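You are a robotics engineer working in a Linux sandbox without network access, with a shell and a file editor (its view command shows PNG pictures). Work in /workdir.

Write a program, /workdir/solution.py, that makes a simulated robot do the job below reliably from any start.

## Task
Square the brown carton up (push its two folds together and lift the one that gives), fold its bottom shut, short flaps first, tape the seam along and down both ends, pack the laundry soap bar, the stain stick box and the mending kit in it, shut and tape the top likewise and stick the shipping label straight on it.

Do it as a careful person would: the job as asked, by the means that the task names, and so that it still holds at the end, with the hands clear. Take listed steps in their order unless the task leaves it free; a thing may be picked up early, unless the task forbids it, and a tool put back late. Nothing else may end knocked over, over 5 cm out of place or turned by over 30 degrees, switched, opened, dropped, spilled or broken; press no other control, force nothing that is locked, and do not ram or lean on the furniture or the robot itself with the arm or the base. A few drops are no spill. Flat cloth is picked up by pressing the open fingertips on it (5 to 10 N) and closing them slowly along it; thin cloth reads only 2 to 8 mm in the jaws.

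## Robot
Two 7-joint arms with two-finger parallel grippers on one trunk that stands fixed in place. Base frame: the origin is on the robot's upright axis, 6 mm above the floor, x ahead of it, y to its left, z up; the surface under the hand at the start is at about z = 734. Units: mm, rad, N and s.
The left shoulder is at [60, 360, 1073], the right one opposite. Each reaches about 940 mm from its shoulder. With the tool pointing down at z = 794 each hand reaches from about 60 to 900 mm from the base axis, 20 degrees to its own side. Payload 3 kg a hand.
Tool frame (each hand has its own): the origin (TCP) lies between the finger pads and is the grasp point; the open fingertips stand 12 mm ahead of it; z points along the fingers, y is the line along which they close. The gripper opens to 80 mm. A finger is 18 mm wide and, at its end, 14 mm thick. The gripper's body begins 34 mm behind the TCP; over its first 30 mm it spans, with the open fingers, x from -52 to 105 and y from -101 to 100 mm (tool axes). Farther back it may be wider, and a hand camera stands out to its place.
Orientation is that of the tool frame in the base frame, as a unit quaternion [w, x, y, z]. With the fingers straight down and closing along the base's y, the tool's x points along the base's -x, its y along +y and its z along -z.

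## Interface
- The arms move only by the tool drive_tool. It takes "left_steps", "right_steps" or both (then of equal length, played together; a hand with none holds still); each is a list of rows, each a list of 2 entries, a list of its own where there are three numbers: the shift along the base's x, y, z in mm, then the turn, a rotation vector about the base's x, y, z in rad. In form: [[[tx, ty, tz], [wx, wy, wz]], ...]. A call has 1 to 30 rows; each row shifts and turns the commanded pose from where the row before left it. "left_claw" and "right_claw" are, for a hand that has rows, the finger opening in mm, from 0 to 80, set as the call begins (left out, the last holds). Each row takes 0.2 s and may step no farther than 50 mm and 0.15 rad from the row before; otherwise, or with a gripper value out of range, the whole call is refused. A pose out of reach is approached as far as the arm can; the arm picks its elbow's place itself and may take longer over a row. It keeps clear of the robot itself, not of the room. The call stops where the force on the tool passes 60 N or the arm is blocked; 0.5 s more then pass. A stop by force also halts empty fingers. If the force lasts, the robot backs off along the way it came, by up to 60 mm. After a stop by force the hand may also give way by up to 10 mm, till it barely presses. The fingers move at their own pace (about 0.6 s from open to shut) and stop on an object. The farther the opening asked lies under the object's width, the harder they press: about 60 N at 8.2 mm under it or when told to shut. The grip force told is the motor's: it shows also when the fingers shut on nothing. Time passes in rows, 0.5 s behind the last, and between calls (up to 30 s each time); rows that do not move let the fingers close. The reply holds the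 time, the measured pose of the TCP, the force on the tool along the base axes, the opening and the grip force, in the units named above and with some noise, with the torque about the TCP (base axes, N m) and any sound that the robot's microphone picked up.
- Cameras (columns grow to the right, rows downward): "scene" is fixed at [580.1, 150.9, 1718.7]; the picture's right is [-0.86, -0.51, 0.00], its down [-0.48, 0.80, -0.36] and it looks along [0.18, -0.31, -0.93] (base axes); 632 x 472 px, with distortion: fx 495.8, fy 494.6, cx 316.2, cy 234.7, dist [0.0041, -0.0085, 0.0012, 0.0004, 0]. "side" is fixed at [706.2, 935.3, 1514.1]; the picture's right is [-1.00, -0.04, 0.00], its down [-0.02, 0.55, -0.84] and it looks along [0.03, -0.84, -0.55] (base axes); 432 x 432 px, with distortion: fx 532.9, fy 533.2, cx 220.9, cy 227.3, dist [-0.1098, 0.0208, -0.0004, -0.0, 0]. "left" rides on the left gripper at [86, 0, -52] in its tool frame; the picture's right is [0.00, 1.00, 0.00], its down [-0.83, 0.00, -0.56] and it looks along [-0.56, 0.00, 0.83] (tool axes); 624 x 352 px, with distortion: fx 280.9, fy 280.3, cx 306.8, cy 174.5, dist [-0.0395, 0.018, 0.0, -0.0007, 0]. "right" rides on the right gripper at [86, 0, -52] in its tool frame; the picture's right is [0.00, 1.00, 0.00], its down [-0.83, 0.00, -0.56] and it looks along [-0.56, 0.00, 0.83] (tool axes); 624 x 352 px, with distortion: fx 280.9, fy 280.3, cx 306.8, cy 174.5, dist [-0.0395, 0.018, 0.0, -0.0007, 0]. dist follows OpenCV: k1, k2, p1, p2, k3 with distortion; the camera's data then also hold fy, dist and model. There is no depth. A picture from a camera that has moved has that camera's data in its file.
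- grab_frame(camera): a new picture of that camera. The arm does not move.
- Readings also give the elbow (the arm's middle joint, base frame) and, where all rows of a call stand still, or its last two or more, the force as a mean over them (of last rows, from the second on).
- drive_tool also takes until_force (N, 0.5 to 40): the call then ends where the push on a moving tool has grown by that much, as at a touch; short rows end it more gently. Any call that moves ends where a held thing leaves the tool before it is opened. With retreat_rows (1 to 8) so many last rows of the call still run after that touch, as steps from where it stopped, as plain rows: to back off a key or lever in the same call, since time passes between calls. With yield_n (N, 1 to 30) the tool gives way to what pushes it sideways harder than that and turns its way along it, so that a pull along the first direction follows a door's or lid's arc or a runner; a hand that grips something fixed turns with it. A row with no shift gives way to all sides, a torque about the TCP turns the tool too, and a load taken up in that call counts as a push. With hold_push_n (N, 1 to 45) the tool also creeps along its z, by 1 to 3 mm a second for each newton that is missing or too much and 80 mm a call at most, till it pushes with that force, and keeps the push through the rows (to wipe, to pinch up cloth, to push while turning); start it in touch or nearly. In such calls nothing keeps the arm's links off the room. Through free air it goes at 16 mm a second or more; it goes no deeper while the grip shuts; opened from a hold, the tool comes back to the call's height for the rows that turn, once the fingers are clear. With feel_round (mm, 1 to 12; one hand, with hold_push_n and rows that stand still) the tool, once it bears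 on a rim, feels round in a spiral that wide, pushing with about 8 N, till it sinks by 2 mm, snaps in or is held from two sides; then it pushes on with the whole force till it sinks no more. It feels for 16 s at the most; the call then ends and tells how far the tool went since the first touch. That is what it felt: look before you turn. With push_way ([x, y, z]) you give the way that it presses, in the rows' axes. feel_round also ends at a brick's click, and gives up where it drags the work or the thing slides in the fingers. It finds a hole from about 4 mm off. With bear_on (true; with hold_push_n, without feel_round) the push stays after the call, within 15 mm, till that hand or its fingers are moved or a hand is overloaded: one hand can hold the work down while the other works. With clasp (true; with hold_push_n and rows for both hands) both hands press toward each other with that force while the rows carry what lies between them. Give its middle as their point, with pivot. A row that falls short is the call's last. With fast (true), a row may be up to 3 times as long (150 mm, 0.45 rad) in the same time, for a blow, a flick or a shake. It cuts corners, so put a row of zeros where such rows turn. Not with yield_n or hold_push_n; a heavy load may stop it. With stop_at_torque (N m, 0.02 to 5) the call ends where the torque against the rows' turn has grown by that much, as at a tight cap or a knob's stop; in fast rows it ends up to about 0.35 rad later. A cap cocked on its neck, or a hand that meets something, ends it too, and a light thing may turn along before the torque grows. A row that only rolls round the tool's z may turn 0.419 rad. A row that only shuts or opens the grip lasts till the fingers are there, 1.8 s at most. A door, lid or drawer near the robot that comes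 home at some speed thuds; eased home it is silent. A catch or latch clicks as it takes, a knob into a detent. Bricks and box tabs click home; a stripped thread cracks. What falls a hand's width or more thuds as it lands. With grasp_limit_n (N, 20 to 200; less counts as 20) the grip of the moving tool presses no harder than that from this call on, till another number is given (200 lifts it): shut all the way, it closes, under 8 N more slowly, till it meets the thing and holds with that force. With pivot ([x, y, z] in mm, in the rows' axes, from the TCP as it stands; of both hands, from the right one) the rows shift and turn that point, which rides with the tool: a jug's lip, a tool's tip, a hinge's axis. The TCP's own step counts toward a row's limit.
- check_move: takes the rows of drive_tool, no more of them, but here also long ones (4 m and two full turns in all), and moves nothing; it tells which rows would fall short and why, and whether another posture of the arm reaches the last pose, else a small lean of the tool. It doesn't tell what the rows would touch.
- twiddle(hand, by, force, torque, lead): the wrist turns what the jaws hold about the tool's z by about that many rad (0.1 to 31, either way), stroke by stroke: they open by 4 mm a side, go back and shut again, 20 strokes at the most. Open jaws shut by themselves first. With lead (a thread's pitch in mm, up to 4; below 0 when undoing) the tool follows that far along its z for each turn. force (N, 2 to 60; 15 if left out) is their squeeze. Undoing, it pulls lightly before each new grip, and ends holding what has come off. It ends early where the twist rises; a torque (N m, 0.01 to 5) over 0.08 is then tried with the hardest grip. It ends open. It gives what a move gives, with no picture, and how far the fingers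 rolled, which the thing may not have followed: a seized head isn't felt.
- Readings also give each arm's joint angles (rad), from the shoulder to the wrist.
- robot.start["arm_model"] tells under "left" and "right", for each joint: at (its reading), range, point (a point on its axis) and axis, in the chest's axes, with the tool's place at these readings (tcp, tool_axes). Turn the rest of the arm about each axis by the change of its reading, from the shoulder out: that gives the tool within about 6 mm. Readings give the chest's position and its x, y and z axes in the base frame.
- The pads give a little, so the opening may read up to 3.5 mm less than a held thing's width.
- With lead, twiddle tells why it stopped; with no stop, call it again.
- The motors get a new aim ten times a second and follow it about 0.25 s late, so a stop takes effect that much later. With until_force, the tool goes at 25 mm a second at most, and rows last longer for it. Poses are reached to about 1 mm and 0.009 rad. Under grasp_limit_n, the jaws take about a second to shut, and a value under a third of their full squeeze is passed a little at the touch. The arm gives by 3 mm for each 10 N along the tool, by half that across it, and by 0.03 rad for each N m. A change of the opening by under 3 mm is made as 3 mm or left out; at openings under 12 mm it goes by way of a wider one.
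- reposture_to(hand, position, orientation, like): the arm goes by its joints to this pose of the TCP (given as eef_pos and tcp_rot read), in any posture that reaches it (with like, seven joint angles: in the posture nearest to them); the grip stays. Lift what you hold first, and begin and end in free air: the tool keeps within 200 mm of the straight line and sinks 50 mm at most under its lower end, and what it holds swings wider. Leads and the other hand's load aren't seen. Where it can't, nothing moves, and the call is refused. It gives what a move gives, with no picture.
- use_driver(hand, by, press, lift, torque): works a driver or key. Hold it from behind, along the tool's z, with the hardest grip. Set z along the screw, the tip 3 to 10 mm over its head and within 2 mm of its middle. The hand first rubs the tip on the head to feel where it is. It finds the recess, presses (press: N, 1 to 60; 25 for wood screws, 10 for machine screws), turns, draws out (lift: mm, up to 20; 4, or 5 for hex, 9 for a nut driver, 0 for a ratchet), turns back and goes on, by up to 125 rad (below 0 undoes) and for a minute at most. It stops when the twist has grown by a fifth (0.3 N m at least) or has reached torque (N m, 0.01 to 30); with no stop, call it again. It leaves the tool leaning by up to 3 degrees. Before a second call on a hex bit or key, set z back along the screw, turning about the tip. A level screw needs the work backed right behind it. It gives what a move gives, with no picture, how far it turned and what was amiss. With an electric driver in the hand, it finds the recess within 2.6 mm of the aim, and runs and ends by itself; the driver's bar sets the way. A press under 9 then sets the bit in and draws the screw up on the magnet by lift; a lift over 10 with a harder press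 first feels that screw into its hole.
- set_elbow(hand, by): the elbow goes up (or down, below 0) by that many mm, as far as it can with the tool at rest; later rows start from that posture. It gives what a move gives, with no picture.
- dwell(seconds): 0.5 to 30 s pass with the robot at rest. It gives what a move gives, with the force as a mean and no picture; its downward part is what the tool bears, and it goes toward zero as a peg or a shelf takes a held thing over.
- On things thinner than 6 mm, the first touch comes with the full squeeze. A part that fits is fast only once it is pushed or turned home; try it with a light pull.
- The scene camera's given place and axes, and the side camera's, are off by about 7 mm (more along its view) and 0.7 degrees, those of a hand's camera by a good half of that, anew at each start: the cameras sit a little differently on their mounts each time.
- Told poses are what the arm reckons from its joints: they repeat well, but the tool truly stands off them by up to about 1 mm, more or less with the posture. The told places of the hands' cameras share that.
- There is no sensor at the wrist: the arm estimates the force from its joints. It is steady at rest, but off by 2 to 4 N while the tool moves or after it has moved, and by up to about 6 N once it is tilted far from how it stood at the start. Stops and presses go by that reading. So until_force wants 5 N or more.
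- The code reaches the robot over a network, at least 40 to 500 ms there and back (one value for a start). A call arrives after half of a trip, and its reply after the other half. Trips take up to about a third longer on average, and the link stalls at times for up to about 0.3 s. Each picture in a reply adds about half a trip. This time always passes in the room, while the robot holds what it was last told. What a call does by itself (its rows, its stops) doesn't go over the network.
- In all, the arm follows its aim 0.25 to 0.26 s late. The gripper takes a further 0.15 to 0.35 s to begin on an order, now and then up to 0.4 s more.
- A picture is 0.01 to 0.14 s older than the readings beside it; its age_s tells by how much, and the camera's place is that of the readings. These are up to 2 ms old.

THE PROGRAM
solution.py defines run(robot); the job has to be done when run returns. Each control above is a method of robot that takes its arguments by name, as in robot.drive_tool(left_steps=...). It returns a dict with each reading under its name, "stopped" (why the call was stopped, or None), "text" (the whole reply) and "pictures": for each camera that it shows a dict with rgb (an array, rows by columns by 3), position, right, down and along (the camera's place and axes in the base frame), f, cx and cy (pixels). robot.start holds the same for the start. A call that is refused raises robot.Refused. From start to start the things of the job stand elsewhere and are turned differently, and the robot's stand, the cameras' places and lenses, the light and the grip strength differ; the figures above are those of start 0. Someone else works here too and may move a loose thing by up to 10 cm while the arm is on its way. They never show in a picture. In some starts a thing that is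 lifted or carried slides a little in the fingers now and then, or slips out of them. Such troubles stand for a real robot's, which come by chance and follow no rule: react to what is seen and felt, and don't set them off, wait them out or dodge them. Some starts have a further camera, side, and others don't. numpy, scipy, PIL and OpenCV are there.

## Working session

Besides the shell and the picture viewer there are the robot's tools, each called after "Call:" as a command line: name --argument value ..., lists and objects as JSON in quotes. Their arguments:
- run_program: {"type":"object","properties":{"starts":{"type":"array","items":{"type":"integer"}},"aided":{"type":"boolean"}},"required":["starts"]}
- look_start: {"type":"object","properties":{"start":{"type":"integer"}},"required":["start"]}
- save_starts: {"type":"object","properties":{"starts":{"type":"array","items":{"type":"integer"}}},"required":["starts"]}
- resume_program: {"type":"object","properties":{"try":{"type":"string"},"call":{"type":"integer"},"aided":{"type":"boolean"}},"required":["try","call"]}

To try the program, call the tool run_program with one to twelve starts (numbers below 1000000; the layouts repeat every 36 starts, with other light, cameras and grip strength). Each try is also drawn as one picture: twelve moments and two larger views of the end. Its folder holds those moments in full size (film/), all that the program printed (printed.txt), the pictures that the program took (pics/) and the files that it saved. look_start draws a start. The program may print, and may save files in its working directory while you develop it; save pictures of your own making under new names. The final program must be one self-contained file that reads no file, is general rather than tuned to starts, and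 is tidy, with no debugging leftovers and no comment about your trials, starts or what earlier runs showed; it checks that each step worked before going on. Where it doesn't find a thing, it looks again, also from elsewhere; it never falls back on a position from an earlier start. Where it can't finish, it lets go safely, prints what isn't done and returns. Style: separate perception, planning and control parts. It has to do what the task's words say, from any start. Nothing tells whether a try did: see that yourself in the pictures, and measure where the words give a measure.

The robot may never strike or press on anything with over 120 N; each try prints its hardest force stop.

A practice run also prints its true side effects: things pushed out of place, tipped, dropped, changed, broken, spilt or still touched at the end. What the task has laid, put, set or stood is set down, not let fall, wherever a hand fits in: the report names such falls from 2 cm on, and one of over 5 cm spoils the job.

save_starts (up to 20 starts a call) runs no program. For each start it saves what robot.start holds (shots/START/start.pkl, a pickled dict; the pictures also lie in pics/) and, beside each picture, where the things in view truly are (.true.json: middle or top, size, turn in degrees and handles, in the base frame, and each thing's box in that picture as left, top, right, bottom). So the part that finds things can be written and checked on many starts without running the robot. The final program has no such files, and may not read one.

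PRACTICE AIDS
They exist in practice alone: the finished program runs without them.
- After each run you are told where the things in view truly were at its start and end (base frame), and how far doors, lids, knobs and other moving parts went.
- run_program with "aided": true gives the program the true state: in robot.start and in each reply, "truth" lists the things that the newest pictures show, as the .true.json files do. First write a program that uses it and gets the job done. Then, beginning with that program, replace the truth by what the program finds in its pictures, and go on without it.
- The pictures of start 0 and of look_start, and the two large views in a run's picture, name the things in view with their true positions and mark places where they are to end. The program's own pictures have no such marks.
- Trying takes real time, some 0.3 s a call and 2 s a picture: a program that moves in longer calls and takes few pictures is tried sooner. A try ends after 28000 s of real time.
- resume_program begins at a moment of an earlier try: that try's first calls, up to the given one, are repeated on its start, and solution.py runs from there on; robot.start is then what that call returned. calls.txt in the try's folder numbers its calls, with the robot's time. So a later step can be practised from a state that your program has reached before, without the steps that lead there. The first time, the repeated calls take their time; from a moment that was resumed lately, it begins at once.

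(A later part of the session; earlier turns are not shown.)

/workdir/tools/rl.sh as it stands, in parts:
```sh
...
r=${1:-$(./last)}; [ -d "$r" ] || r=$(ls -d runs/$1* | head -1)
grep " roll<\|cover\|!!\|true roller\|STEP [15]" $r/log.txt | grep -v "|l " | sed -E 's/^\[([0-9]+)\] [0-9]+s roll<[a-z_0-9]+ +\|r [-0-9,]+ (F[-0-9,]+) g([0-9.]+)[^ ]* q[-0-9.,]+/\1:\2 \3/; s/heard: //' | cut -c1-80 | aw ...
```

Call:
run_program --starts '[98,72,139,129,115,80,81,82,83,84,85,86]' --aided true

```text
start 98: the program ran to its end; ended at 1193 s after 519 calls; force stops 0; side effects: none; picture: runs/104_start98/film.png
truly, at the start (base frame, mm): brown carton middle [672.0, -69.0, 745.0], turned -99.0 degrees; laundry soap bar middle [589.0, 138.0, 760.0], turned -122.0 degrees; brown carton inside top [628.0, -62.0, 832.0], turned -99.0 degrees; stain stick box middle [619.0, 234.0, 761.0], turned -3.0 degrees; mending kit middle [777.0, 165.0, 757.0], turned -111.0 degrees; shipping label middle [870.0, 146.0, 818.0], turned -96.0 degrees; brown carton back bottom flap middle [553.0, -223.0, 755.0], turned to 0.0 degrees (shut 90.0, open 0.0); brown carton back wall middle [646.0, -237.0, 755.0], turned to 178.0 degrees (shut 90.0, open 0.0); brown carton front bottom flap middle [579.0, -55.0, 745.0], turned to 0.0 degrees (shut 90.0, open 0.0); brown carton left bottom flap middle [588.0, -21.0, 752.0], turned to 0.0 degrees (shut 90.0, open 0.0); brown carton back top flap middle [738.0, -251.0, 755.0], turned to 0.0 degrees (shut 90.0, open 0.0); brown carton left wall middle [677.0, -34.0, 752.0], turned to 2.0 degrees (shut 90.0, open 0.0); brown carton right top flap middle [729.0, -286.0, 748.0], turned to -0.0 degrees (shut 90.0, open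 0.0); brown carton front top flap middle [764.0, -84.0, 745.0], turned to 0.0 degrees (shut 90.0, open 0.0); brown carton left top flap middle [766.0, -48.0, 752.0], turned to 0.0 degrees (shut 90.0, open 0.0); blue tape gun middle [727.0, -460.0, 772.0], turned 2.0 degrees
truly, at the end (base frame, mm): brown carton middle [702.0, 26.0, 796.0], turned -11.0 degrees; laundry soap bar middle [713.0, -72.0, 766.0], turned -102.0 degrees; brown carton inside top [686.0, -59.0, 751.0], turned -11.0 degrees; stain stick box middle [661.0, -79.0, 767.0], turned -102.0 degrees; mending kit middle [690.0, -93.0, 798.0], turned -99.0 degrees; shipping label middle [696.0, -16.0, 848.0], turned -101.0 degrees
truly, parts that move: brown carton back bottom flap turns from 90 (shut) to 0 (open) degrees: 0 at the start, -0.3 to 90.3 on the way, 90 at the end; brown carton back wall turns from 90 (shut) to 0 (open) degrees: 178 at the start, 45 to 178 on the way, 92.2 at the end; brown carton front bottom flap turns from 90 (shut) to 0 (open) degrees: 0 at the start, -0.2 to 90.3 on the way, 90 at the end; brown carton left bottom flap turns from 90 (shut) to 0 (open) degrees: 0 at the start, 0 to 153.4 on the way, 89.7 at the end; brown carton back top flap turns from 90 (shut) to 0 (open) degrees: 0 at the start, -0.6 to 90.4 on the way, 90.2 at the end; brown carton left wall turns from 90 (shut) to 0 (open) degrees: 2 at the start, 2 to 135 on the way, 87.8 at the end; brown carton right top flap turns from 90 (shut) to 0 (open) degrees: -0 at the start, -0 to 154.7 on the way, 92.7 at the end; brown carton front top flap turns from 90 (shut) to 0 (open) degrees: 0 at the start, 0 to 90.3 on the way, 90.2 at the end
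ALL DONE sim 1193s real 1338s

start 72: the program ran to its end; ended at 1812 s after 767 calls; force stops 0; side effects: none; picture: runs/104_start72/film.png
truly, at the start (base frame, mm): brown carton middle [716.0, -137.0, 735.0], turned -95.0 degrees; laundry soap bar middle [659.0, 50.0, 751.0], turned -174.0 degrees; brown carton inside top [671.0, -133.0, 822.0], turned -95.0 degrees; stain stick box middle [668.0, 144.0, 752.0], turned 12.0 degrees; mending kit middle [778.0, 85.0, 748.0], turned -120.0 degrees; shipping label middle [893.0, 109.0, 809.0], turned -104.0 degrees; brown carton back bottom flap middle [607.0, -297.0, 745.0], turned to 0.0 degrees (shut 90.0, open 0.0); brown carton front bottom flap middle [622.0, -128.0, 735.0], turned to 0.0 degrees (shut 90.0, open 0.0); brown carton back wall middle [700.0, -306.0, 745.0], turned to 178.0 degrees (shut 90.0, open 0.0); brown carton left bottom flap middle [629.0, -94.0, 742.0], turned to 0.0 degrees (shut 90.0, open 0.0); brown carton left wall middle [719.0, -102.0, 742.0], turned to 2.0 degrees (shut 90.0, open 0.0)
truly, at the end (base frame, mm): brown carton middle [681.0, -156.0, 786.0], turned 170.0 degrees; laundry soap bar middle [669.0, -77.0, 757.0], turned -99.0 degrees; brown carton inside top [696.0, -70.0, 741.0], turned 170.0 degrees; stain stick box middle [712.0, -103.0, 757.0], turned 79.0 degrees; mending kit middle [680.0, -104.0, 789.0], turned -98.0 degrees; shipping label middle [697.0, -25.0, 839.0], turned -99.0 degrees
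truly, parts that move: brown carton back bottom flap turns from 90 (shut) to 0 (open) degrees: 0 at the start, -0.1 to 90.4 on the way, 90 at the end; brown carton front bottom flap turns from 90 (shut) to 0 (open) degrees: 0 at the start, 0 to 90.3 on the way, 90 at the end; brown carton back wall turns from 90 (shut) to 0 (open) degrees: 178 at the start, 45 to 178 on the way, 92.2 at the end; brown carton left bottom flap turns from 90 (shut) to 0 (open) degrees: 0 at the start, 0 to 151.8 on the way, 89.7 at the end; brown carton left wall turns from 90 (shut) to 0 (open) degrees: 2 at the start, 2 to 135 on the way, 87.8 at the end; brown carton right bottom flap turns from 90 (shut) to 0 (open) degrees: -0 at the start, -0 to 154.5 on the way, 89.7 at the end; brown carton back top flap turns from 90 (shut) to 0 (open) degrees: 0 at the start, -0.7 to 90.4 on the way, 90.3 at the end; brown carton left top flap turns from 90 (shut) to 0 (open) degrees: 0 at the start, 0 to 149.9 on the way, 90.1 at the end
ALL DONE sim 1812s real 1839s

start 139: the program ran to its end; ended at 1424 s after 658 calls; force stops 0; side effects: none; picture: runs/104_start139/film.png
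truly, at the start (base frame, mm): brown carton middle [528.0, -252.0, 745.0], turned -76.0 degrees; laundry soap bar middle [588.0, -69.0, 761.0], turned -5.0 degrees; brown carton inside top [485.0, -263.0, 832.0], turned -76.0 degrees; stain stick box middle [530.0, 29.0, 762.0], turned -50.0 degrees; mending kit middle [633.0, 20.0, 758.0], turned -83.0 degrees; shipping label middle [723.0, -15.0, 819.0], turned -98.0 degrees; brown carton back wall middle [571.0, -416.0, 755.0], turned to 178.0 degrees (shut 90.0, open 0.0); brown carton back bottom flap middle [480.0, -440.0, 755.0], turned to 0.0 degrees (shut 90.0, open 0.0); brown carton back top flap middle [662.0, -393.0, 755.0], turned to 0.0 degrees (shut 90.0, open 0.0); brown carton front bottom flap middle [438.0, -275.0, 745.0], turned to 0.0 degrees (shut 90.0, open 0.0); brown carton left wall middle [520.0, -218.0, 752.0], turned to 2.0 degrees (shut 90.0, open 0.0); brown carton front top flap middle [619.0, -229.0, 745.0], turned to 0.0 degrees (shut 90.0, open 0.0); brown carton left bottom flap middle [433.0, -240.0, 752.0], turned to 0.0 degrees (shut 90.0, open 0.0); blue tape gun middle [561.0, -684.0, 773.0], turned -7.0 degrees; brown carton left top flap middle [607.0, -195.0, 752.0], turned to 0.0 degrees (shut 90.0, open 0.0); label feeder middle [749.0, -19.0, 781.0], turned -98.0 degrees
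truly, at the end (base frame, mm): brown carton middle [588.0, -261.0, 796.0], turned -161.0 degrees; laundry soap bar middle [571.0, -153.0, 767.0], turned -69.0 degrees; brown carton inside top [560.0, -179.0, 752.0], turned -161.0 degrees; stain stick box middle [524.0, -163.0, 767.0], turned -69.0 degrees; mending kit middle [551.0, -145.0, 799.0], turned -69.0 degrees; shipping label middle [539.0, -136.0, 849.0], turned -69.0 degrees; blue tape gun middle [562.0, -685.0, 773.0], turned -8.0 degrees
truly, parts that move: brown carton back wall turns from 90 (shut) to 0 (open) degrees: 178 at the start, 45 to 178 on the way, 92.2 at the end; brown carton back bottom flap turns from 90 (shut) to 0 (open) degrees: 0 at the start, -0.1 to 90.3 on the way, 90 at the end; brown carton back top flap turns from 90 (shut) to 0 (open) degrees: 0 at the start, -0.3 to 90.4 on the way, 90.2 at the end; brown carton front bottom flap turns from 90 (shut) to 0 (open) degrees: 0 at the start, 0 to 90.4 on the way, 90 at the end; brown carton left wall turns from 90 (shut) to 0 (open) degrees: 2 at the start, 2 to 135 on the way, 87.8 at the end; brown carton front top flap turns from 90 (shut) to 0 (open) degrees: 0 at the start, -0.9 to 90.3 on the way, 90.2 at the end; brown carton left bottom flap turns from 90 (shut) to 0 (open) degrees: 0 at the start, 0 to 151.6 on the way, 89.7 at the end; brown carton left top flap turns from 90 (shut) to 0 (open) degrees: 0 at the start, -0.1 to 150.9 on the way, 90.3 at the end
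ALL DONE sim 1424s real 1616s

start 129: the program ran to its end; ended at 1430 s after 586 calls; force stops 0; side effects: none; picture: runs/104_start129/film.png
truly, at the start (base frame, mm): brown carton middle [631.0, -192.0, 745.0], turned -100.0 degrees; laundry soap bar middle [496.0, 2.0, 760.0], turned -180.0 degrees; brown carton inside top [587.0, -184.0, 832.0], turned -100.0 degrees; stain stick box middle [488.0, 76.0, 761.0], turned -10.0 degrees; mending kit middle [629.0, -2.0, 757.0], turned 115.0 degrees; shipping label middle [747.0, 76.0, 819.0], turned -80.0 degrees; brown carton back wall middle [603.0, -359.0, 755.0], turned to 178.0 degrees (shut 90.0, open 0.0); brown carton back bottom flap middle [510.0, -344.0, 755.0], turned to 0.0 degrees (shut 90.0, open 0.0); brown carton right wall middle [597.0, -394.0, 748.0], turned to 2.0 degrees (shut 90.0, open 0.0); brown carton right bottom flap middle [508.0, -379.0, 748.0], turned to -0.0 degrees (shut 90.0, open 0.0); brown carton back top flap middle [695.0, -375.0, 755.0], turned to 0.0 degrees (shut 90.0, open 0.0); brown carton right top flap middle [686.0, -409.0, 748.0], turned to -0.0 degrees (shut 90.0, open 0.0); label feeder middle [772.0, 80.0, 781.0], turned -80.0 degrees; brown carton front bottom flap middle [538.0, -176.0, 745.0], turned to 0.0 degrees (shut 90.0, open 0.0); brown carton left wall middle [637.0, -157.0, 752.0], turned to 2.0 degrees (shut 90.0, open 0.0); brown carton left bottom flap middle [548.0, -142.0, 752.0], turned to 0.0 degrees (shut 90.0, open 0.0)
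truly, at the end (base frame, mm): brown carton middle [654.0, -190.0, 796.0], turned 165.0 degrees; laundry soap bar middle [648.0, -109.0, 766.0], turned 75.0 degrees; brown carton inside top [677.0, -106.0, 751.0], turned 165.0 degrees; stain stick box middle [690.0, -137.0, 767.0], turned 76.0 degrees; mending kit middle [659.0, -138.0, 799.0], turned 76.0 degrees; shipping label middle [682.0, -61.0, 848.0], turned -105.0 degrees; blue tape gun middle [669.0, -652.0, 772.0], turned 7.0 degrees
truly, parts that move: brown carton back wall turns from 90 (shut) to 0 (open) degrees: 178 at the start, 45 to 178 on the way, 92.2 at the end; brown carton back bottom flap turns from 90 (shut) to 0 (open) degrees: 0 at the start, 0 to 90.3 on the way, 90 at the end; brown carton right wall turns from 90 (shut) to 0 (open) degrees: 2 at the start, 2 to 135 on the way, 87.8 at the end; brown carton right bottom flap turns from 90 (shut) to 0 (open) degrees: -0 at the start, -0 to 150.3 on the way, 89.7 at the end; brown carton back top flap turns from 90 (shut) to 0 (open) degrees: 0 at the start, -1.4 to 90.3 on the way, 90.2 at the end; brown carton right top flap turns from 90 (shut) to 0 (open) degrees: -0 at the start, -1.4 to 152.9 on the way, 91.7 at the end; brown carton front bottom flap turns from 90 (shut) to 0 (open) degrees: 0 at the start, 0 to 90.3 on the way, 90 at the end; brown carton left wall turns from 90 (shut) to 0 (open) degrees: 2 at the start, 2 to 135 on the way, 87.8 at the end
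ALL DONE sim 1430s real 1509s

start 115: the program ran to its end; ended at 431 s after 198 calls; force stops 0; side effects: none; picture: runs/104_start115/film.png
truly, at the start (base frame, mm): brown carton middle [540.0, -235.0, 735.0], turned -87.0 degrees; laundry soap bar middle [470.0, -1.0, 751.0], turned 158.0 degrees; brown carton inside top [495.0, -238.0, 822.0], turned -87.0 degrees; stain stick box middle [527.0, 78.0, 752.0], turned 177.0 degrees; mending kit middle [616.0, -24.0, 748.0], turned -24.0 degrees; shipping label middle [791.0, -1.0, 809.0], turned -83.0 degrees; brown carton back bottom flap middle [454.0, -410.0, 745.0], turned to 0.0 degrees (shut 90.0, open 0.0); brown carton front bottom flap middle [446.0, -240.0, 735.0], turned to 0.0 degrees (shut 90.0, open 0.0); brown carton back wall middle [548.0, -405.0, 745.0], turned to 178.0 degrees (shut 90.0, open 0.0); brown carton left bottom flap middle [448.0, -205.0, 742.0], turned to 0.0 degrees (shut 90.0, open 0.0); brown carton left wall middle [538.0, -200.0, 742.0], turned to 2.0 degrees (shut 90.0, open 0.0); brown carton back top flap middle [642.0, -400.0, 745.0], turned to 0.0 degrees (shut 90.0, open 0.0); brown carton front top flap middle [634.0, -231.0, 735.0], turned to 0.0 degrees (shut 90.0, open 0.0); brown carton left top flap middle [628.0, -196.0, 742.0], turned to 0.0 degrees (shut 90.0, open 0.0); blue tape gun middle [607.0, -587.0, 763.0], turned 6.0 degrees
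truly, at the end (base frame, mm): brown carton middle [533.0, -226.0, 735.0], turned -87.0 degrees; laundry soap bar middle [470.0, -1.0, 751.0], turned 158.0 degrees; brown carton inside top [489.0, -228.0, 822.0], turned -87.0 degrees; stain stick box middle [527.0, 78.0, 752.0], turned 177.0 degrees; mending kit middle [616.0, -24.0, 748.0], turned -24.0 degrees; shipping label middle [791.0, -1.0, 809.0], turned -83.0 degrees; brown carton back bottom flap middle [450.0, -401.0, 745.0], turned to 0.0 degrees (shut 90.0, open 0.0); brown carton back wall middle [543.0, -395.0, 745.0], turned to 178.0 degrees (shut 90.0, open 0.0); blue tape gun middle [607.0, -587.0, 763.0], turned 6.0 degrees; brown carton back top flap middle [637.0, -390.0, 745.0], turned to 0.0 degrees (shut 90.0, open 0.0); brown carton front bottom flap middle [439.0, -231.0, 735.0], turned to 0.0 degrees (shut 90.0, open 0.0); brown carton left bottom flap middle [441.0, -196.0, 742.0], turned to 0.0 degrees (shut 90.0, open 0.0); brown carton left wall middle [531.0, -191.0, 742.0], turned to 2.0 degrees (shut 90.0, open 0.0); brown carton front top flap middle [627.0, -220.0, 735.0], turned to 0.0 degrees (shut 90.0, open 0.0); brown carton left top flap middle [621.0, -185.0, 742.0], turned to 0.0 degrees (shut 90.0, open 0.0)
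truly, parts that move: brown carton back bottom flap turns from 90 (shut) to 0 (open) degrees: 0 at the start, 0 to 0 on the way, 0 at the end; brown carton front bottom flap turns from 90 (shut) to 0 (open) degrees: 0 at the start, 0 to 0 on the way, 0 at the end; brown carton back wall turns from 90 (shut) to 0 (open) degrees: 178 at the start, 178 to 178 on the way, 178 at the end; brown carton left bottom flap turns from 90 (shut) to 0 (open) degrees: 0 at the start, 0 to 0 on the way, 0 at the end; brown carton left wall turns from 90 (shut) to 0 (open) degrees: 2 at the start, 2 to 2 on the way, 2 at the end; brown carton back top flap turns from 90 (shut) to 0 (open) degrees: 0 at the start, 0 to 0 on the way, 0 at the end; brown carton front top flap turns from 90 (shut) to 0 (open) degrees: 0 at the start, 0 to 0 on the way, 0 at the end; brown carton left top flap turns from 90 (shut) to 0 (open) degrees: 0 at the start, 0 to 0 on the way, 0 at the end
FAILED step 1 call 198: Failure no room could be made beside the carton's folds sim 431s real 395s

start 80: the program ran to its end; ended at 1200 s after 518 calls; force stops 0; side effects: none; picture: runs/104_start80/film.png
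truly, at the start (base frame, mm): brown carton middle [600.0, -112.0, 741.0], turned -70.0 degrees; laundry soap bar middle [608.0, 75.0, 756.0], turned -8.0 degrees; brown carton inside top [559.0, -127.0, 828.0], turned -70.0 degrees; stain stick box middle [502.0, 192.0, 757.0], turned -120.0 degrees; mending kit middle [597.0, 182.0, 753.0], turned -89.0 degrees; shipping label middle [736.0, 168.0, 814.0], turned -90.0 degrees; brown carton front bottom flap middle [513.0, -145.0, 741.0], turned to 0.0 degrees (shut 90.0, open 0.0); brown carton back bottom flap middle [572.0, -304.0, 751.0], turned to 0.0 degrees (shut 90.0, open 0.0); brown carton left bottom flap middle [504.0, -110.0, 748.0], turned to 0.0 degrees (shut 90.0, open 0.0); brown carton back wall middle [660.0, -271.0, 751.0], turned to 178.0 degrees (shut 90.0, open 0.0); brown carton left wall middle [588.0, -79.0, 748.0], turned to 2.0 degrees (shut 90.0, open 0.0); brown carton right bottom flap middle [588.0, -335.0, 744.0], turned to -0.0 degrees (shut 90.0, open 0.0); label feeder middle [762.0, 168.0, 777.0], turned -90.0 degrees; brown carton front top flap middle [688.0, -79.0, 741.0], turned to 0.0 degrees (shut 90.0, open 0.0); brown carton left top flap middle [672.0, -48.0, 748.0], turned to 0.0 degrees (shut 90.0, open 0.0); brown carton back top flap middle [748.0, -238.0, 751.0], turned to 0.0 degrees (shut 90.0, open 0.0)
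truly, at the end (base frame, mm): brown carton middle [675.0, -155.0, 792.0], turned 170.0 degrees; laundry soap bar middle [663.0, -77.0, 762.0], turned -99.0 degrees; brown carton inside top [691.0, -70.0, 747.0], turned 170.0 degrees; stain stick box middle [707.0, -101.0, 763.0], turned -99.0 degrees; mending kit middle [675.0, -103.0, 794.0], turned 82.0 degrees; shipping label middle [694.0, -23.0, 844.0], turned -100.0 degrees; blue tape gun middle [661.0, -535.0, 768.0], turned 20.0 degrees
truly, parts that move: brown carton front bottom flap turns from 90 (shut) to 0 (open) degrees: 0 at the start, 0 to 90.3 on the way, 90 at the end; brown carton back bottom flap turns from 90 (shut) to 0 (open) degrees: 0 at the start, -0.2 to 90.4 on the way, 90 at the end; brown carton left bottom flap turns from 90 (shut) to 0 (open) degrees: 0 at the start, 0 to 150.6 on the way, 89.7 at the end; brown carton back wall turns from 90 (shut) to 0 (open) degrees: 178 at the start, 45 to 178 on the way, 92 at the end; brown carton left wall turns from 90 (shut) to 0 (open) degrees: 2 at the start, 2 to 135 on the way, 88 at the end; brown carton right bottom flap turns from 90 (shut) to 0 (open) degrees: -0 at the start, -0 to 152.7 on the way, 89.7 at the end; brown carton front top flap turns from 90 (shut) to 0 (open) degrees: 0 at the start, -0.2 to 90.4 on the way, 90.2 at the end; brown carton left top flap turns from 90 (shut) to 0 (open) degrees: 0 at the start, 0 to 148.9 on the way, 90 at the end
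ALL DONE sim 1200s real 1386s

start 81: the program ran to its end; ended at 1425 s after 631 calls; force stops 0; side effects: none; picture: runs/104_start81/film.png
truly, at the start (base frame, mm): brown carton middle [779.0, -243.0, 745.0], turned -98.0 degrees; laundry soap bar middle [642.0, -47.0, 760.0], turned 124.0 degrees; brown carton inside top [735.0, -237.0, 831.0], turned -98.0 degrees; stain stick box middle [631.0, 48.0, 761.0], turned -7.0 degrees; mending kit middle [745.0, -23.0, 757.0], turned -82.0 degrees; shipping label middle [837.0, 18.0, 818.0], turned -95.0 degrees; brown carton back bottom flap middle [662.0, -398.0, 755.0], turned to 0.0 degrees (shut 90.0, open 0.0); brown carton right bottom flap middle [660.0, -433.0, 748.0], turned to -0.0 degrees (shut 90.0, open 0.0); brown carton front bottom flap middle [686.0, -230.0, 745.0], turned to 0.0 degrees (shut 90.0, open 0.0); brown carton left bottom flap middle [695.0, -196.0, 752.0], turned to 0.0 degrees (shut 90.0, open 0.0); brown carton back wall middle [754.0, -411.0, 755.0], turned to 178.0 degrees (shut 90.0, open 0.0); brown carton right wall middle [749.0, -446.0, 748.0], turned to 2.0 degrees (shut 90.0, open 0.0); brown carton left wall middle [784.0, -208.0, 752.0], turned to 2.0 degrees (shut 90.0, open 0.0)
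truly, at the end (base frame, mm): brown carton middle [730.0, -57.0, 795.0], turned -16.0 degrees; laundry soap bar middle [683.0, -151.0, 766.0], turned -105.0 degrees; brown carton inside top [706.0, -140.0, 751.0], turned -16.0 degrees; stain stick box middle [728.0, -178.0, 767.0], turned -108.0 degrees; mending kit middle [693.0, -176.0, 798.0], turned 76.0 degrees; shipping label middle [717.0, -96.0, 849.0], turned -105.0 degrees
truly, parts that move: brown carton back bottom flap turns from 90 (shut) to 0 (open) degrees: 0 at the start, -0.1 to 90.3 on the way, 90 at the end; brown carton right bottom flap turns from 90 (shut) to 0 (open) degrees: -0 at the start, -0 to 151.4 on the way, 89.7 at the end; brown carton front bottom flap turns from 90 (shut) to 0 (open) degrees: 0 at the start, -0.4 to 90.3 on the way, 90 at the end; brown carton left bottom flap turns from 90 (shut) to 0 (open) degrees: 0 at the start, 0 to 153 on the way, 89.7 at the end; brown carton back wall turns from 90 (shut) to 0 (open) degrees: 178 at the start, 45 to 178 on the way, 92.2 at the end; brown carton right wall turns from 90 (shut) to 0 (open) degrees: 2 at the start, 2 to 135 on the way, 87.8 at the end; brown carton left wall turns from 90 (shut) to 0 (open) degrees: 2 at the start, 2 to 135 on the way, 87.8 at the end; brown carton right top flap turns from 90 (shut) to 0 (open) degrees: -0 at the start, -0 to 147.5 on the way, 90 at the end
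ALL DONE sim 1425s real 1567s

start 82: the program ran to its end; ended at 1290 s after 519 calls; force stops 1, the hardest at 72 N; side effects: parcel back top is still touched; parcel front top is still touched; picture: runs/104_start82/film.png
truly, at the start (base frame, mm): brown carton middle [715.0, -168.0, 743.0], turned -89.0 degrees; laundry soap bar middle [786.0, 20.0, 758.0], turned 3.0 degrees; brown carton inside top [670.0, -169.0, 830.0], turned -89.0 degrees; stain stick box middle [601.0, 137.0, 759.0], turned 2.0 degrees; mending kit middle [624.0, 56.0, 755.0], turned 157.0 degrees; shipping label middle [812.0, 120.0, 816.0], turned -88.0 degrees; brown carton front bottom flap middle [621.0, -170.0, 743.0], turned to 0.0 degrees (shut 90.0, open 0.0); brown carton left bottom flap middle [624.0, -135.0, 750.0], turned to 0.0 degrees (shut 90.0, open 0.0); brown carton back bottom flap middle [625.0, -340.0, 753.0], turned to 0.0 degrees (shut 90.0, open 0.0); label feeder middle [838.0, 121.0, 779.0], turned -88.0 degrees; brown carton right bottom flap middle [630.0, -375.0, 746.0], turned to -0.0 degrees (shut 90.0, open 0.0); brown carton left wall middle [714.0, -133.0, 750.0], turned to 2.0 degrees (shut 90.0, open 0.0); brown carton back wall middle [719.0, -338.0, 753.0], turned to 178.0 degrees (shut 90.0, open 0.0); brown carton right wall middle [720.0, -373.0, 746.0], turned to 2.0 degrees (shut 90.0, open 0.0); brown carton left top flap middle [804.0, -130.0, 750.0], turned to 0.0 degrees (shut 90.0, open 0.0); brown carton front top flap middle [809.0, -165.0, 743.0], turned to 0.0 degrees (shut 90.0, open 0.0)
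truly, at the end (base frame, mm): brown carton middle [697.0, 21.0, 794.0], turned -10.0 degrees; laundry soap bar middle [642.0, -94.0, 765.0], turned 82.0 degrees; brown carton inside top [681.0, -64.0, 749.0], turned -10.0 degrees; stain stick box middle [702.0, -98.0, 765.0], turned 81.0 degrees; mending kit middle [669.0, -102.0, 796.0], turned 81.0 degrees; shipping label middle [812.0, 120.0, 816.0], turned -88.0 degrees; brown carton front top flap middle [696.0, 18.0, 887.0], turned to 3.4 degrees (shut 90.0, open 0.0); brown carton back top flap middle [675.0, -131.0, 882.0], turned to 28.1 degrees (shut 90.0, open 0.0); brown carton back wall middle [671.0, -151.0, 793.0], turned to 91.9 degrees (shut 90.0, open 0.0); brown carton left top flap middle [606.0, -50.0, 847.0], turned to 81.4 degrees (shut 90.0, open 0.0); brown carton right top flap middle [763.0, -81.0, 829.0], turned to 105.3 degrees (shut 90.0, open 0.0); brown carton front bottom flap middle [689.0, -22.0, 743.0], turned to 90.0 degrees (shut 90.0, open 0.0); brown carton back bottom flap middle [679.0, -108.0, 743.0], turned to 90.0 degrees (shut 90.0, open 0.0); brown carton right wall middle [804.0, -87.0, 794.0], turned to 88.1 degrees (shut 90.0, open 0.0); brown carton left wall middle [564.0, -43.0, 794.0], turned to 88.1 degrees (shut 90.0, open 0.0); brown carton right bottom flap middle [761.0, -80.0, 747.0], turned to 89.7 degrees (shut 90.0, open 0.0)
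truly, parts that move: brown carton front bottom flap turns from 90 (shut) to 0 (open) degrees: 0 at the start, -0.4 to 90.3 on the way, 90 at the end; brown carton left bottom flap turns from 90 (shut) to 0 (open) degrees: 0 at the start, 0 to 150.9 on the way, 89.7 at the end; brown carton back bottom flap turns from 90 (shut) to 0 (open) degrees: 0 at the start, -0.2 to 90.3 on the way, 90 at the end; brown carton right bottom flap turns from 90 (shut) to 0 (open) degrees: -0 at the start, -0 to 150.8 on the way, 89.7 at the end; brown carton left wall turns from 90 (shut) to 0 (open) degrees: 2 at the start, 2 to 135 on the way, 88.1 at the end; brown carton back wall turns from 90 (shut) to 0 (open) degrees: 178 at the start, 45 to 178 on the way, 91.9 at the end; brown carton right wall turns from 90 (shut) to 0 (open) degrees: 2 at the start, 2 to 135 on the way, 88.1 at the end; brown carton left top flap turns from 90 (shut) to 0 (open) degrees: 0 at the start, -1.4 to 131.5 on the way, 81.4 at the end
FAILED step 9 call 519: Stopped stopped in row 4 (right hand): the force on the tool passed its limit at 72 N (the readings are from after the stop); the commanded pose is now the me sim 1289s real 1318s

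start 83: the program ran to its end; ended at 1627 s after 707 calls; force stops 0; side effects: none; picture: runs/104_start83/film.png
truly, at the start (base frame, mm): brown carton middle [604.0, -43.0, 746.0], turned -86.0 degrees; laundry soap bar middle [576.0, 127.0, 761.0], turned -13.0 degrees; brown carton inside top [559.0, -46.0, 833.0], turned -86.0 degrees; stain stick box middle [504.0, 231.0, 762.0], turned 4.0 degrees; mending kit middle [605.0, 246.0, 758.0], turned 79.0 degrees; shipping label middle [716.0, 220.0, 819.0], turned -86.0 degrees; brown carton front bottom flap middle [510.0, -50.0, 746.0], turned to 0.0 degrees (shut 90.0, open 0.0); brown carton left bottom flap middle [512.0, -14.0, 753.0], turned to 0.0 degrees (shut 90.0, open 0.0); brown carton back bottom flap middle [522.0, -219.0, 756.0], turned to 0.0 degrees (shut 90.0, open 0.0); brown carton left wall middle [601.0, -8.0, 753.0], turned to 2.0 degrees (shut 90.0, open 0.0); brown carton back wall middle [616.0, -212.0, 756.0], turned to 178.0 degrees (shut 90.0, open 0.0); brown carton right bottom flap middle [528.0, -254.0, 749.0], turned to -0.0 degrees (shut 90.0, open 0.0); brown carton right wall middle [618.0, -248.0, 749.0], turned to 2.0 degrees (shut 90.0, open 0.0); brown carton front top flap middle [697.0, -36.0, 746.0], turned to 0.0 degrees (shut 90.0, open 0.0); brown carton left top flap middle [691.0, -2.0, 753.0], turned to 0.0 degrees (shut 90.0, open 0.0); brown carton back top flap middle [709.0, -206.0, 756.0], turned to 0.0 degrees (shut 90.0, open 0.0)
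truly, at the end (base frame, mm): brown carton middle [690.0, 27.0, 797.0], turned -10.0 degrees; laundry soap bar middle [700.0, -71.0, 767.0], turned -100.0 degrees; brown carton inside top [675.0, -58.0, 752.0], turned -10.0 degrees; stain stick box middle [649.0, -78.0, 768.0], turned -101.0 degrees; mending kit middle [680.0, -92.0, 799.0], turned 81.0 degrees; shipping label middle [686.0, -16.0, 849.0], turned -100.0 degrees; blue tape gun middle [660.0, -476.0, 773.0], turned 14.0 degrees
truly, parts that move: brown carton front bottom flap turns from 90 (shut) to 0 (open) degrees: 0 at the start, 0 to 90.3 on the way, 90 at the end; brown carton left bottom flap turns from 90 (shut) to 0 (open) degrees: 0 at the start, 0 to 150.3 on the way, 89.7 at the end; brown carton back bottom flap turns from 90 (shut) to 0 (open) degrees: 0 at the start, -0.1 to 90.3 on the way, 90 at the end; brown carton left wall turns from 90 (shut) to 0 (open) degrees: 2 at the start, 2 to 135 on the way, 88.1 at the end; brown carton back wall turns from 90 (shut) to 0 (open) degrees: 178 at the start, 45 to 178 on the way, 91.9 at the end; brown carton right bottom flap turns from 90 (shut) to 0 (open) degrees: -0 at the start, -0 to 152.1 on the way, 89.7 at the end; brown carton right wall turns from 90 (shut) to 0 (open) degrees: 2 at the start, 2 to 135 on the way, 88.1 at the end; brown carton front top flap turns from 90 (shut) to 0 (open) degrees: 0 at the start, -0.5 to 90.3 on the way, 90.2 at the end
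ALL DONE sim 1627s real 1680s

start 84: the program ran to its end; ended at 1351 s after 535 calls; force stops 0; side effects: none; picture: runs/104_start84/film.png
truly, at the start (base frame, mm): brown carton middle [586.0, -161.0, 744.0], turned -88.0 degrees; laundry soap bar middle [570.0, 41.0, 759.0], turned 176.0 degrees; brown carton inside top [541.0, -163.0, 831.0], turned -88.0 degrees; stain stick box middle [598.0, 117.0, 760.0], turned 0.0 degrees; mending kit middle [676.0, 28.0, 756.0], turned -102.0 degrees; shipping label middle [822.0, 67.0, 817.0], turned -123.0 degrees; brown carton back bottom flap middle [499.0, -335.0, 754.0], turned to 0.0 degrees (shut 90.0, open 0.0); brown carton front bottom flap middle [492.0, -165.0, 744.0], turned to 0.0 degrees (shut 90.0, open 0.0); brown carton left bottom flap middle [495.0, -130.0, 751.0], turned to 0.0 degrees (shut 90.0, open 0.0); brown carton back wall middle [593.0, -331.0, 754.0], turned to 178.0 degrees (shut 90.0, open 0.0); brown carton left wall middle [585.0, -126.0, 751.0], turned to 2.0 degrees (shut 90.0, open 0.0); brown carton back top flap middle [687.0, -327.0, 754.0], turned to 0.0 degrees (shut 90.0, open 0.0); brown carton front top flap middle [680.0, -158.0, 744.0], turned to 0.0 degrees (shut 90.0, open 0.0); brown carton left top flap middle [674.0, -123.0, 751.0], turned to 0.0 degrees (shut 90.0, open 0.0)
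truly, at the end (base frame, mm): brown carton middle [732.0, -29.0, 795.0], turned -16.0 degrees; laundry soap bar middle [686.0, -119.0, 765.0], turned 75.0 degrees; brown carton inside top [708.0, -113.0, 750.0], turned -16.0 degrees; stain stick box middle [729.0, -147.0, 766.0], turned 75.0 degrees; mending kit middle [696.0, -149.0, 797.0], turned 76.0 degrees; shipping label middle [721.0, -69.0, 847.0], turned -105.0 degrees
truly, parts that move: brown carton back bottom flap turns from 90 (shut) to 0 (open) degrees: 0 at the start, 0 to 90.3 on the way, 90 at the end; brown carton front bottom flap turns from 90 (shut) to 0 (open) degrees: 0 at the start, -0.1 to 90.3 on the way, 90 at the end; brown carton left bottom flap turns from 90 (shut) to 0 (open) degrees: 0 at the start, 0 to 152.3 on the way, 89.7 at the end; brown carton back wall turns from 90 (shut) to 0 (open) degrees: 178 at the start, 45 to 178 on the way, 92.2 at the end; brown carton left wall turns from 90 (shut) to 0 (open) degrees: 2 at the start, 2 to 135 on the way, 87.8 at the end; brown carton back top flap turns from 90 (shut) to 0 (open) degrees: 0 at the start, -0.2 to 90.3 on the way, 90.2 at the end; brown carton front top flap turns from 90 (shut) to 0 (open) degrees: 0 at the start, 0 to 90.3 on the way, 90.2 at the end; brown carton left top flap turns from 90 (shut) to 0 (open) degrees: 0 at the start, -0.3 to 154.3 on the way, 92.6 at the end
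ALL DONE sim 1350s real 1473s

start 85: the program ran to its end; ended at 1397 s after 503 calls; force stops 0; side effects: none; picture: runs/104_start85/film.png
truly, at the start (base frame, mm): brown carton middle [670.0, -179.0, 741.0], turned -95.0 degrees; laundry soap bar middle [606.0, 26.0, 756.0], turned -5.0 degrees; brown carton inside top [625.0, -176.0, 828.0], turned -95.0 degrees; stain stick box middle [612.0, 106.0, 757.0], turned -5.0 degrees; mending kit middle [717.0, 93.0, 753.0], turned -95.0 degrees; shipping label middle [820.0, 65.0, 815.0], turned -95.0 degrees; brown carton back bottom flap middle [563.0, -341.0, 751.0], turned to 0.0 degrees (shut 90.0, open 0.0); brown carton front bottom flap middle [576.0, -172.0, 741.0], turned to 0.0 degrees (shut 90.0, open 0.0); brown carton left bottom flap middle [583.0, -137.0, 748.0], turned to 0.0 degrees (shut 90.0, open 0.0); brown carton back wall middle [656.0, -349.0, 751.0], turned to 178.0 degrees (shut 90.0, open 0.0); brown carton right bottom flap middle [564.0, -376.0, 744.0], turned to -0.0 degrees (shut 90.0, open 0.0); brown carton left wall middle [672.0, -144.0, 748.0], turned to 2.0 degrees (shut 90.0, open 0.0); brown carton right wall middle [653.0, -384.0, 744.0], turned to 2.0 degrees (shut 90.0, open 0.0); brown carton back top flap middle [750.0, -356.0, 751.0], turned to 0.0 degrees (shut 90.0, open 0.0); brown carton front top flap middle [763.0, -187.0, 741.0], turned to 0.0 degrees (shut 90.0, open 0.0); brown carton left top flap middle [762.0, -151.0, 748.0], turned to 0.0 degrees (shut 90.0, open 0.0)
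truly, at the end (base frame, mm): brown carton middle [713.0, -18.0, 792.0], turned -10.0 degrees; laundry soap bar middle [675.0, -114.0, 762.0], turned 81.0 degrees; brown carton inside top [698.0, -104.0, 747.0], turned -10.0 degrees; stain stick box middle [718.0, -137.0, 763.0], turned 81.0 degrees; mending kit middle [688.0, -141.0, 795.0], turned 82.0 degrees; shipping label middle [707.0, -59.0, 844.0], turned -99.0 degrees; blue tape gun middle [659.0, -616.0, 768.0], turned 5.0 degrees
truly, parts that move: brown carton back bottom flap turns from 90 (shut) to 0 (open) degrees: 0 at the start, -0.1 to 90.3 on the way, 90 at the end; brown carton front bottom flap turns from 90 (shut) to 0 (open) degrees: 0 at the start, 0 to 90.3 on the way, 90 at the end; brown carton left bottom flap turns from 90 (shut) to 0 (open) degrees: 0 at the start, 0 to 149.2 on the way, 89.7 at the end; brown carton back wall turns from 90 (shut) to 0 (open) degrees: 178 at the start, 45 to 178 on the way, 92.1 at the end; brown carton right bottom flap turns from 90 (shut) to 0 (open) degrees: -0 at the start, -0 to 151.4 on the way, 89.7 at the end; brown carton left wall turns from 90 (shut) to 0 (open) degrees: 2 at the start, 2 to 135 on the way, 87.9 at the end; brown carton right wall turns from 90 (shut) to 0 (open) degrees: 2 at the start, 2 to 135 on the way, 87.9 at the end; brown carton back top flap turns from 90 (shut) to 0 (open) degrees: 0 at the start, -0.5 to 90.3 on the way, 90.2 at the end
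ALL DONE sim 1397s real 1520s

start 86: the program ran to its end; ended at 1464 s after 672 calls; force stops 0; side effects: none; picture: runs/104_start86/film.png
truly, at the start (base frame, mm): brown carton middle [743.0, -250.0, 744.0], turned -90.0 degrees; laundry soap bar middle [557.0, -25.0, 759.0], turned -143.0 degrees; brown carton inside top [698.0, -250.0, 831.0], turned -90.0 degrees; stain stick box middle [537.0, 91.0, 760.0], turned 8.0 degrees; mending kit middle [669.0, 89.0, 756.0], turned -93.0 degrees; shipping label middle [778.0, -13.0, 817.0], turned -79.0 degrees; brown carton front bottom flap middle [649.0, -251.0, 744.0], turned to 0.0 degrees (shut 90.0, open 0.0); brown carton left bottom flap middle [653.0, -216.0, 751.0], turned to 0.0 degrees (shut 90.0, open 0.0); brown carton back bottom flap middle [650.0, -421.0, 754.0], turned to 0.0 degrees (shut 90.0, open 0.0); brown carton right bottom flap middle [655.0, -456.0, 747.0], turned to -0.0 degrees (shut 90.0, open 0.0); brown carton left wall middle [743.0, -215.0, 751.0], turned to 2.0 degrees (shut 90.0, open 0.0); brown carton back wall middle [744.0, -420.0, 754.0], turned to 178.0 degrees (shut 90.0, open 0.0); brown carton right wall middle [745.0, -455.0, 747.0], turned to 2.0 degrees (shut 90.0, open 0.0); label feeder middle [804.0, -8.0, 780.0], turned -79.0 degrees; brown carton left top flap middle [833.0, -214.0, 751.0], turned to 0.0 degrees (shut 90.0, open 0.0); brown carton front top flap middle [837.0, -249.0, 744.0], turned to 0.0 degrees (shut 90.0, open 0.0)
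truly, at the end (base frame, mm): brown carton middle [820.0, -105.0, 795.0], turned -23.0 degrees; laundry soap bar middle [762.0, -186.0, 765.0], turned -114.0 degrees; brown carton inside top [786.0, -185.0, 750.0], turned -23.0 degrees; stain stick box middle [802.0, -222.0, 766.0], turned 69.0 degrees; mending kit middle [768.0, -217.0, 797.0], turned 68.0 degrees; shipping label middle [707.0, -133.0, 847.0], turned -98.0 degrees; brown carton left top flap middle [717.0, -153.0, 839.0], turned to 93.4 degrees (shut 90.0, open 0.0); brown carton back top flap middle [774.0, -227.0, 845.0], turned to 90.1 degrees (shut 90.0, open 0.0); brown carton front top flap middle [803.0, -145.0, 845.0], turned to 90.2 degrees (shut 90.0, open 0.0); brown carton left wall middle [677.0, -138.0, 795.0], turned to 87.8 degrees (shut 90.0, open 0.0); brown carton back wall middle [757.0, -267.0, 795.0], turned to 92.2 degrees (shut 90.0, open 0.0); brown carton right top flap middle [860.0, -218.0, 841.0], turned to 89.9 degrees (shut 90.0, open 0.0); label feeder middle [805.0, -9.0, 780.0], turned -78.0 degrees; brown carton left bottom flap middle [717.0, -153.0, 748.0], turned to 89.7 degrees (shut 90.0, open 0.0); brown carton back bottom flap middle [774.0, -227.0, 744.0], turned to 90.0 degrees (shut 90.0, open 0.0); brown carton right wall middle [900.0, -234.0, 795.0], turned to 87.8 degrees (shut 90.0, open 0.0)
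truly, parts that move: brown carton front bottom flap turns from 90 (shut) to 0 (open) degrees: 0 at the start, -0.1 to 90.3 on the way, 90 at the end; brown carton left bottom flap turns from 90 (shut) to 0 (open) degrees: 0 at the start, 0 to 151.8 on the way, 89.7 at the end; brown carton back bottom flap turns from 90 (shut) to 0 (open) degrees: 0 at the start, -0.4 to 90.3 on the way, 90 at the end; brown carton right bottom flap turns from 90 (shut) to 0 (open) degrees: -0 at the start, -0 to 151.4 on the way, 89.7 at the end; brown carton left wall turns from 90 (shut) to 0 (open) degrees: 2 at the start, 2 to 135 on the way, 87.8 at the end; brown carton back wall turns from 90 (shut) to 0 (open) degrees: 178 at the start, 45 to 178 on the way, 92.2 at the end; brown carton right wall turns from 90 (shut) to 0 (open) degrees: 2 at the start, 2 to 135 on the way, 87.8 at the end; brown carton left top flap turns from 90 (shut) to 0 (open) degrees: 0 at the start, -1 to 155.8 on the way, 93.4 at the end
FAILED step 11 call 672: Failure the label is not seen lying straight on the carton sim 1463s real 1574s
```

```bash
cd /workdir; grep -c "leant" runs/104*/log.txt | grep -v ":0"; sed -n '/=== STEP 1/,$p' runs/104_start115/log.txt | grep -v "travel" | sed -E 's/ q[-0-9.,]+//g; s/ (soap|stick|kit|label|feede):\S+//g; s/ [a-z]{2}=[-0-9]+//g' | cut -c1-150 | head -36; sed -n '/    def make_room/,/    def set_creases/p' src/40_job.py; sed -n '/    def dragging_carton/,/    def room_left_by/p' src/25_plan.py
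```

```text
=== STEP 1 square the carton up call 17 real 47s cpu 9s
     making_room -> (() ([-20.  20.   0.] 0 160)) 2s
[20] 47s drag<make_room  |r 544,-296,764 F0,-1,0 g49.9
[21] 48s press<drag  |r 544,-296,760 F0,-0,1 g49.9
[22] 49s press<drag  |r 544,-296,759 F-0,-0,9 g49.9
[23] 51s press<drag  |r 544,-296,759 F-2,-1,14 g49.9
[24] 52s press<drag  |r 544,-296,759 F-3,-1,16 g49.9
[25] 54s drag<make_room  |r 526,-279,759 F5,-3,15 g50.2/1.9
[26] 55s drag<make_room  |r 522,-278,822 F1,-1,-0 g49.9
[29] snap<look PIC left carto:537,-233,735/-87 tape:607,-587,763/6
[32] snap<look PIC right carto:537,-233,735/-87 tape:607,-587,763/6
     track carton -> 536.9,-234.2,3.2 
     track tape gun -> 607.0,-587.0,6.0 
     track stain stick box -> 524.7,76.9,177.6 
     track laundry soap bar -> 468.5,-1.6,158.4 
     track mending kit -> 614.6,-24.5,156.2 
     making_room -> (() ([ 0. 20.  0.] 0 160)) 
[35] 80s drag<make_room  |r 540,-294,763 F0,0,2 g49.9
[36] 82s press<drag  |r 541,-294,759 F0,-1,4 g49.9
[37] 83s press<drag  |r 541,-294,759 F-3,0,12 g49.9
[38] 85s press<drag  |r 541,-294,759 F-4,0,14 g49.9
[39] 86s press<drag  |r 541,-294,759 F-5,0,17 g49.9
[40] 87s drag<make_room  |r 541,-276,759 F-1,-4,12 g50.2/2.6
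[41] 89s drag<make_room  |r 538,-274,823 F0,-0,-0 g49.9
[44] snap<look PIC left carto:537,-231,735/-87 tape:607,-587,763/6
[47] snap<look PIC right carto:537,-231,735/-87 tape:607,-587,763/6
     track carton -> 536.6,-232.6,3.3 
     track tape gun -> 606.9,-587.0,6.1 
     track stain stick box -> 524.9,77.1,177.0 
     track laundry soap bar -> 468.4,-1.2,158.5 
     track mending kit -> 614.6,-24.3,156.2 
     making_room -> (() ([ 0. 20.  0.] 0 160)) 
[50] 111s drag<make_room  |r 540,-292,763 F1,0,-0 g49.9
[51] 113s press<drag  |r 540,-292,759 F1,0,2 g49.9
[52] 114s press<drag  |r 541,-292,759 F-2,0,11 g49.9
[53] 116s press<drag  |r 541,-292,759 F-3,0,14 g49.9
    def make_room(self):
        """Shifts the flat carton, and what else is in the way, till the hands fit beside its folds."""
        for _ in range(12):
            plan = self.planner.squaring([0 * X])
            if plan:
                return plan
            in_the_way, plan = self.planner.making_room()
            for name in in_the_way:
                if name == GUN:
                    self.move_gun(needed(self.planner.gun_aside(plan.strokes), "lay the tape gun aside").option)
                else:
                    self.drag(name, self.planner.dragging_aside(name, plan.strokes))
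                    self.eyes.seek(name)
            if not in_the_way:
                self.drag(CARTON, self.planner.dragging_carton(plan.option[0]))
            self.look_over_flat_carton()
        raise Failure("no room could be made beside the carton's folds")

    def look_over_flat_carton(self):
        views = [view for hand, y in zip(HANDS, (130, -270))
                 for view in self.eyes.look(self.carton(0, y, 0), {hand: (0, -25 * SIDE[hand])}, 66, 360)]
        self.eyes.update(views, CARTON, GUN, *GOODS)

    # Squaring

    def square_up(self):
        for _ in range(5):
            plan = self.make_room()
            self.arms.travel(*plan.strokes[1:3], above=110)
            if not self.eyes.update([self.eyes.snap(hand) for hand in HANDS], CARTON, GUN, *GOODS):
                self.open_out(*plan.option[1:])
                return self.set_creases(plan.option[1])
        raise Failure("the things round the carton do not stay put")

    def open_out(self, x, slide):
        """Pushes the folds together and lifts the right one till the walls stand upright."""
        def folds(angles, off=0.):
            return both(self.carton, lambda hand, angle: raising(x, angle, slide, off)[hand], angles)

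        self.arms.move({hand: [way[0] + 12 * Z] for hand, way in folds([2], 16).items()}, step=12)
        self.arms.move(folds([2], 16), step=4)
        self.arms.move(folds([2]), step=3)
        angles = np.linspace(4, 80, 30)
        for _ in range(3):
            with contextlib.suppress(Stopped):
                self.arms.move(folds(angles))
                return self.scene.set_carton(self.carton @ Pose(-Y * slide), Planner.TUBE)
            angles = angles[[pose.p[2] > self.arms.pose("right").p[2] - 6 for pose in folds(angles)["right"]]]
        raise Failure("the carton does not open")

    def set_creases(self, x):
    def dragging_carton(self, shift):
        """The press on the flat carton by which it is drawn along the table."""
        carton = self.scene.poses[CARTON]
        plan = self.choose(itertools.product(HANDS, range(-120, 61, 30)),
                           lambda o: [Stroke(o[0], [carton @ pressing(vec(0, -60, 14) + part * shift, o[1]) for part in (0, 1)], 50)],
                           self.scene.obstacles(CARTON), lambda o: abs(o[1]) / 200)
        return plan and Plan((carton @ Pose(shift), 14), plan.strokes)

    def _squaring_strokes(self, carton, x, slide):
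        stages = [raising(x, 2, slide, 16)] + [raising(x, angle, slide) for angle in (15, 33, 50, 65, 80)]
        tube = carton @ Pose(-Y * slide)
        return [Stroke("left", [carton @ stage["left"] for stage in stages] + [tube @ backing(x, 100)], 36),
                Stroke("right", [carton @ stage["right"] for stage in stages] + [tube @ racking(x, 135)])]

    def squaring(self, shifts, without=()):
        """How far the flat carton is shifted first, where the hands push its folds, and how far it slides as it opens."""
        carton = self.scene.poses[CARTON]
        sheet, middle = vec(2 * HALF_TUBE, LEFT_FOLD - RIGHT_FOLD, 0), Pose(Y * (LEFT_FOLD + RIGHT_FOLD) / 2)

        def strokes_of(option):
            shift, x, slide = option
            tube = carton @ Pose(shift - Y * slide)
            return ([Stroke(None, [carton @ Pose(part * shift) @ middle for part in (.5, 1)], load=edge_balls(sheet - (10, 10, 0), 10))]
                    + self._squaring_strokes(carton @ Pose(shift), x, slide)
                    + self._tumble_strokes(tube, tube, self.TUBE, *self.TUBE_GRIPS[0]))

        def cost_of(option):
            shift, x, slide = option
            pose = carton @ Pose(shift)
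            shifting = 1 + np.linalg.norm(shift) / 150 + shortfall(80 - self.scene.overhang(pose @ middle, sheet), 50)
            return abs(x) / 40 + slide / 150 + (shifting if shift.any() else 0)

        return self.choose(itertools.product(shifts, (0, -12, 12), (100, 130, 160)), strokes_of,
                           self.scene.obstacles(CARTON, *without), cost_of, room=10, least=5)

    def making_room(self):
        """The fewest loose things that have to be moved aside for squaring, and the plan for squaring then."""
        shifts = [vec(x, y, 0) for x in range(-120, 41, 20) for y in range(-60, 21, 10)]
        for count in range(5):
            for without in itertools.combinations((GUN, *GOODS), count):
                plan = self.squaring(shifts, without)
                if plan:
                    return without, plan
        raise Failure("there is no room to square the carton")

    def room_left_by(self, name, pose, strokes):
```

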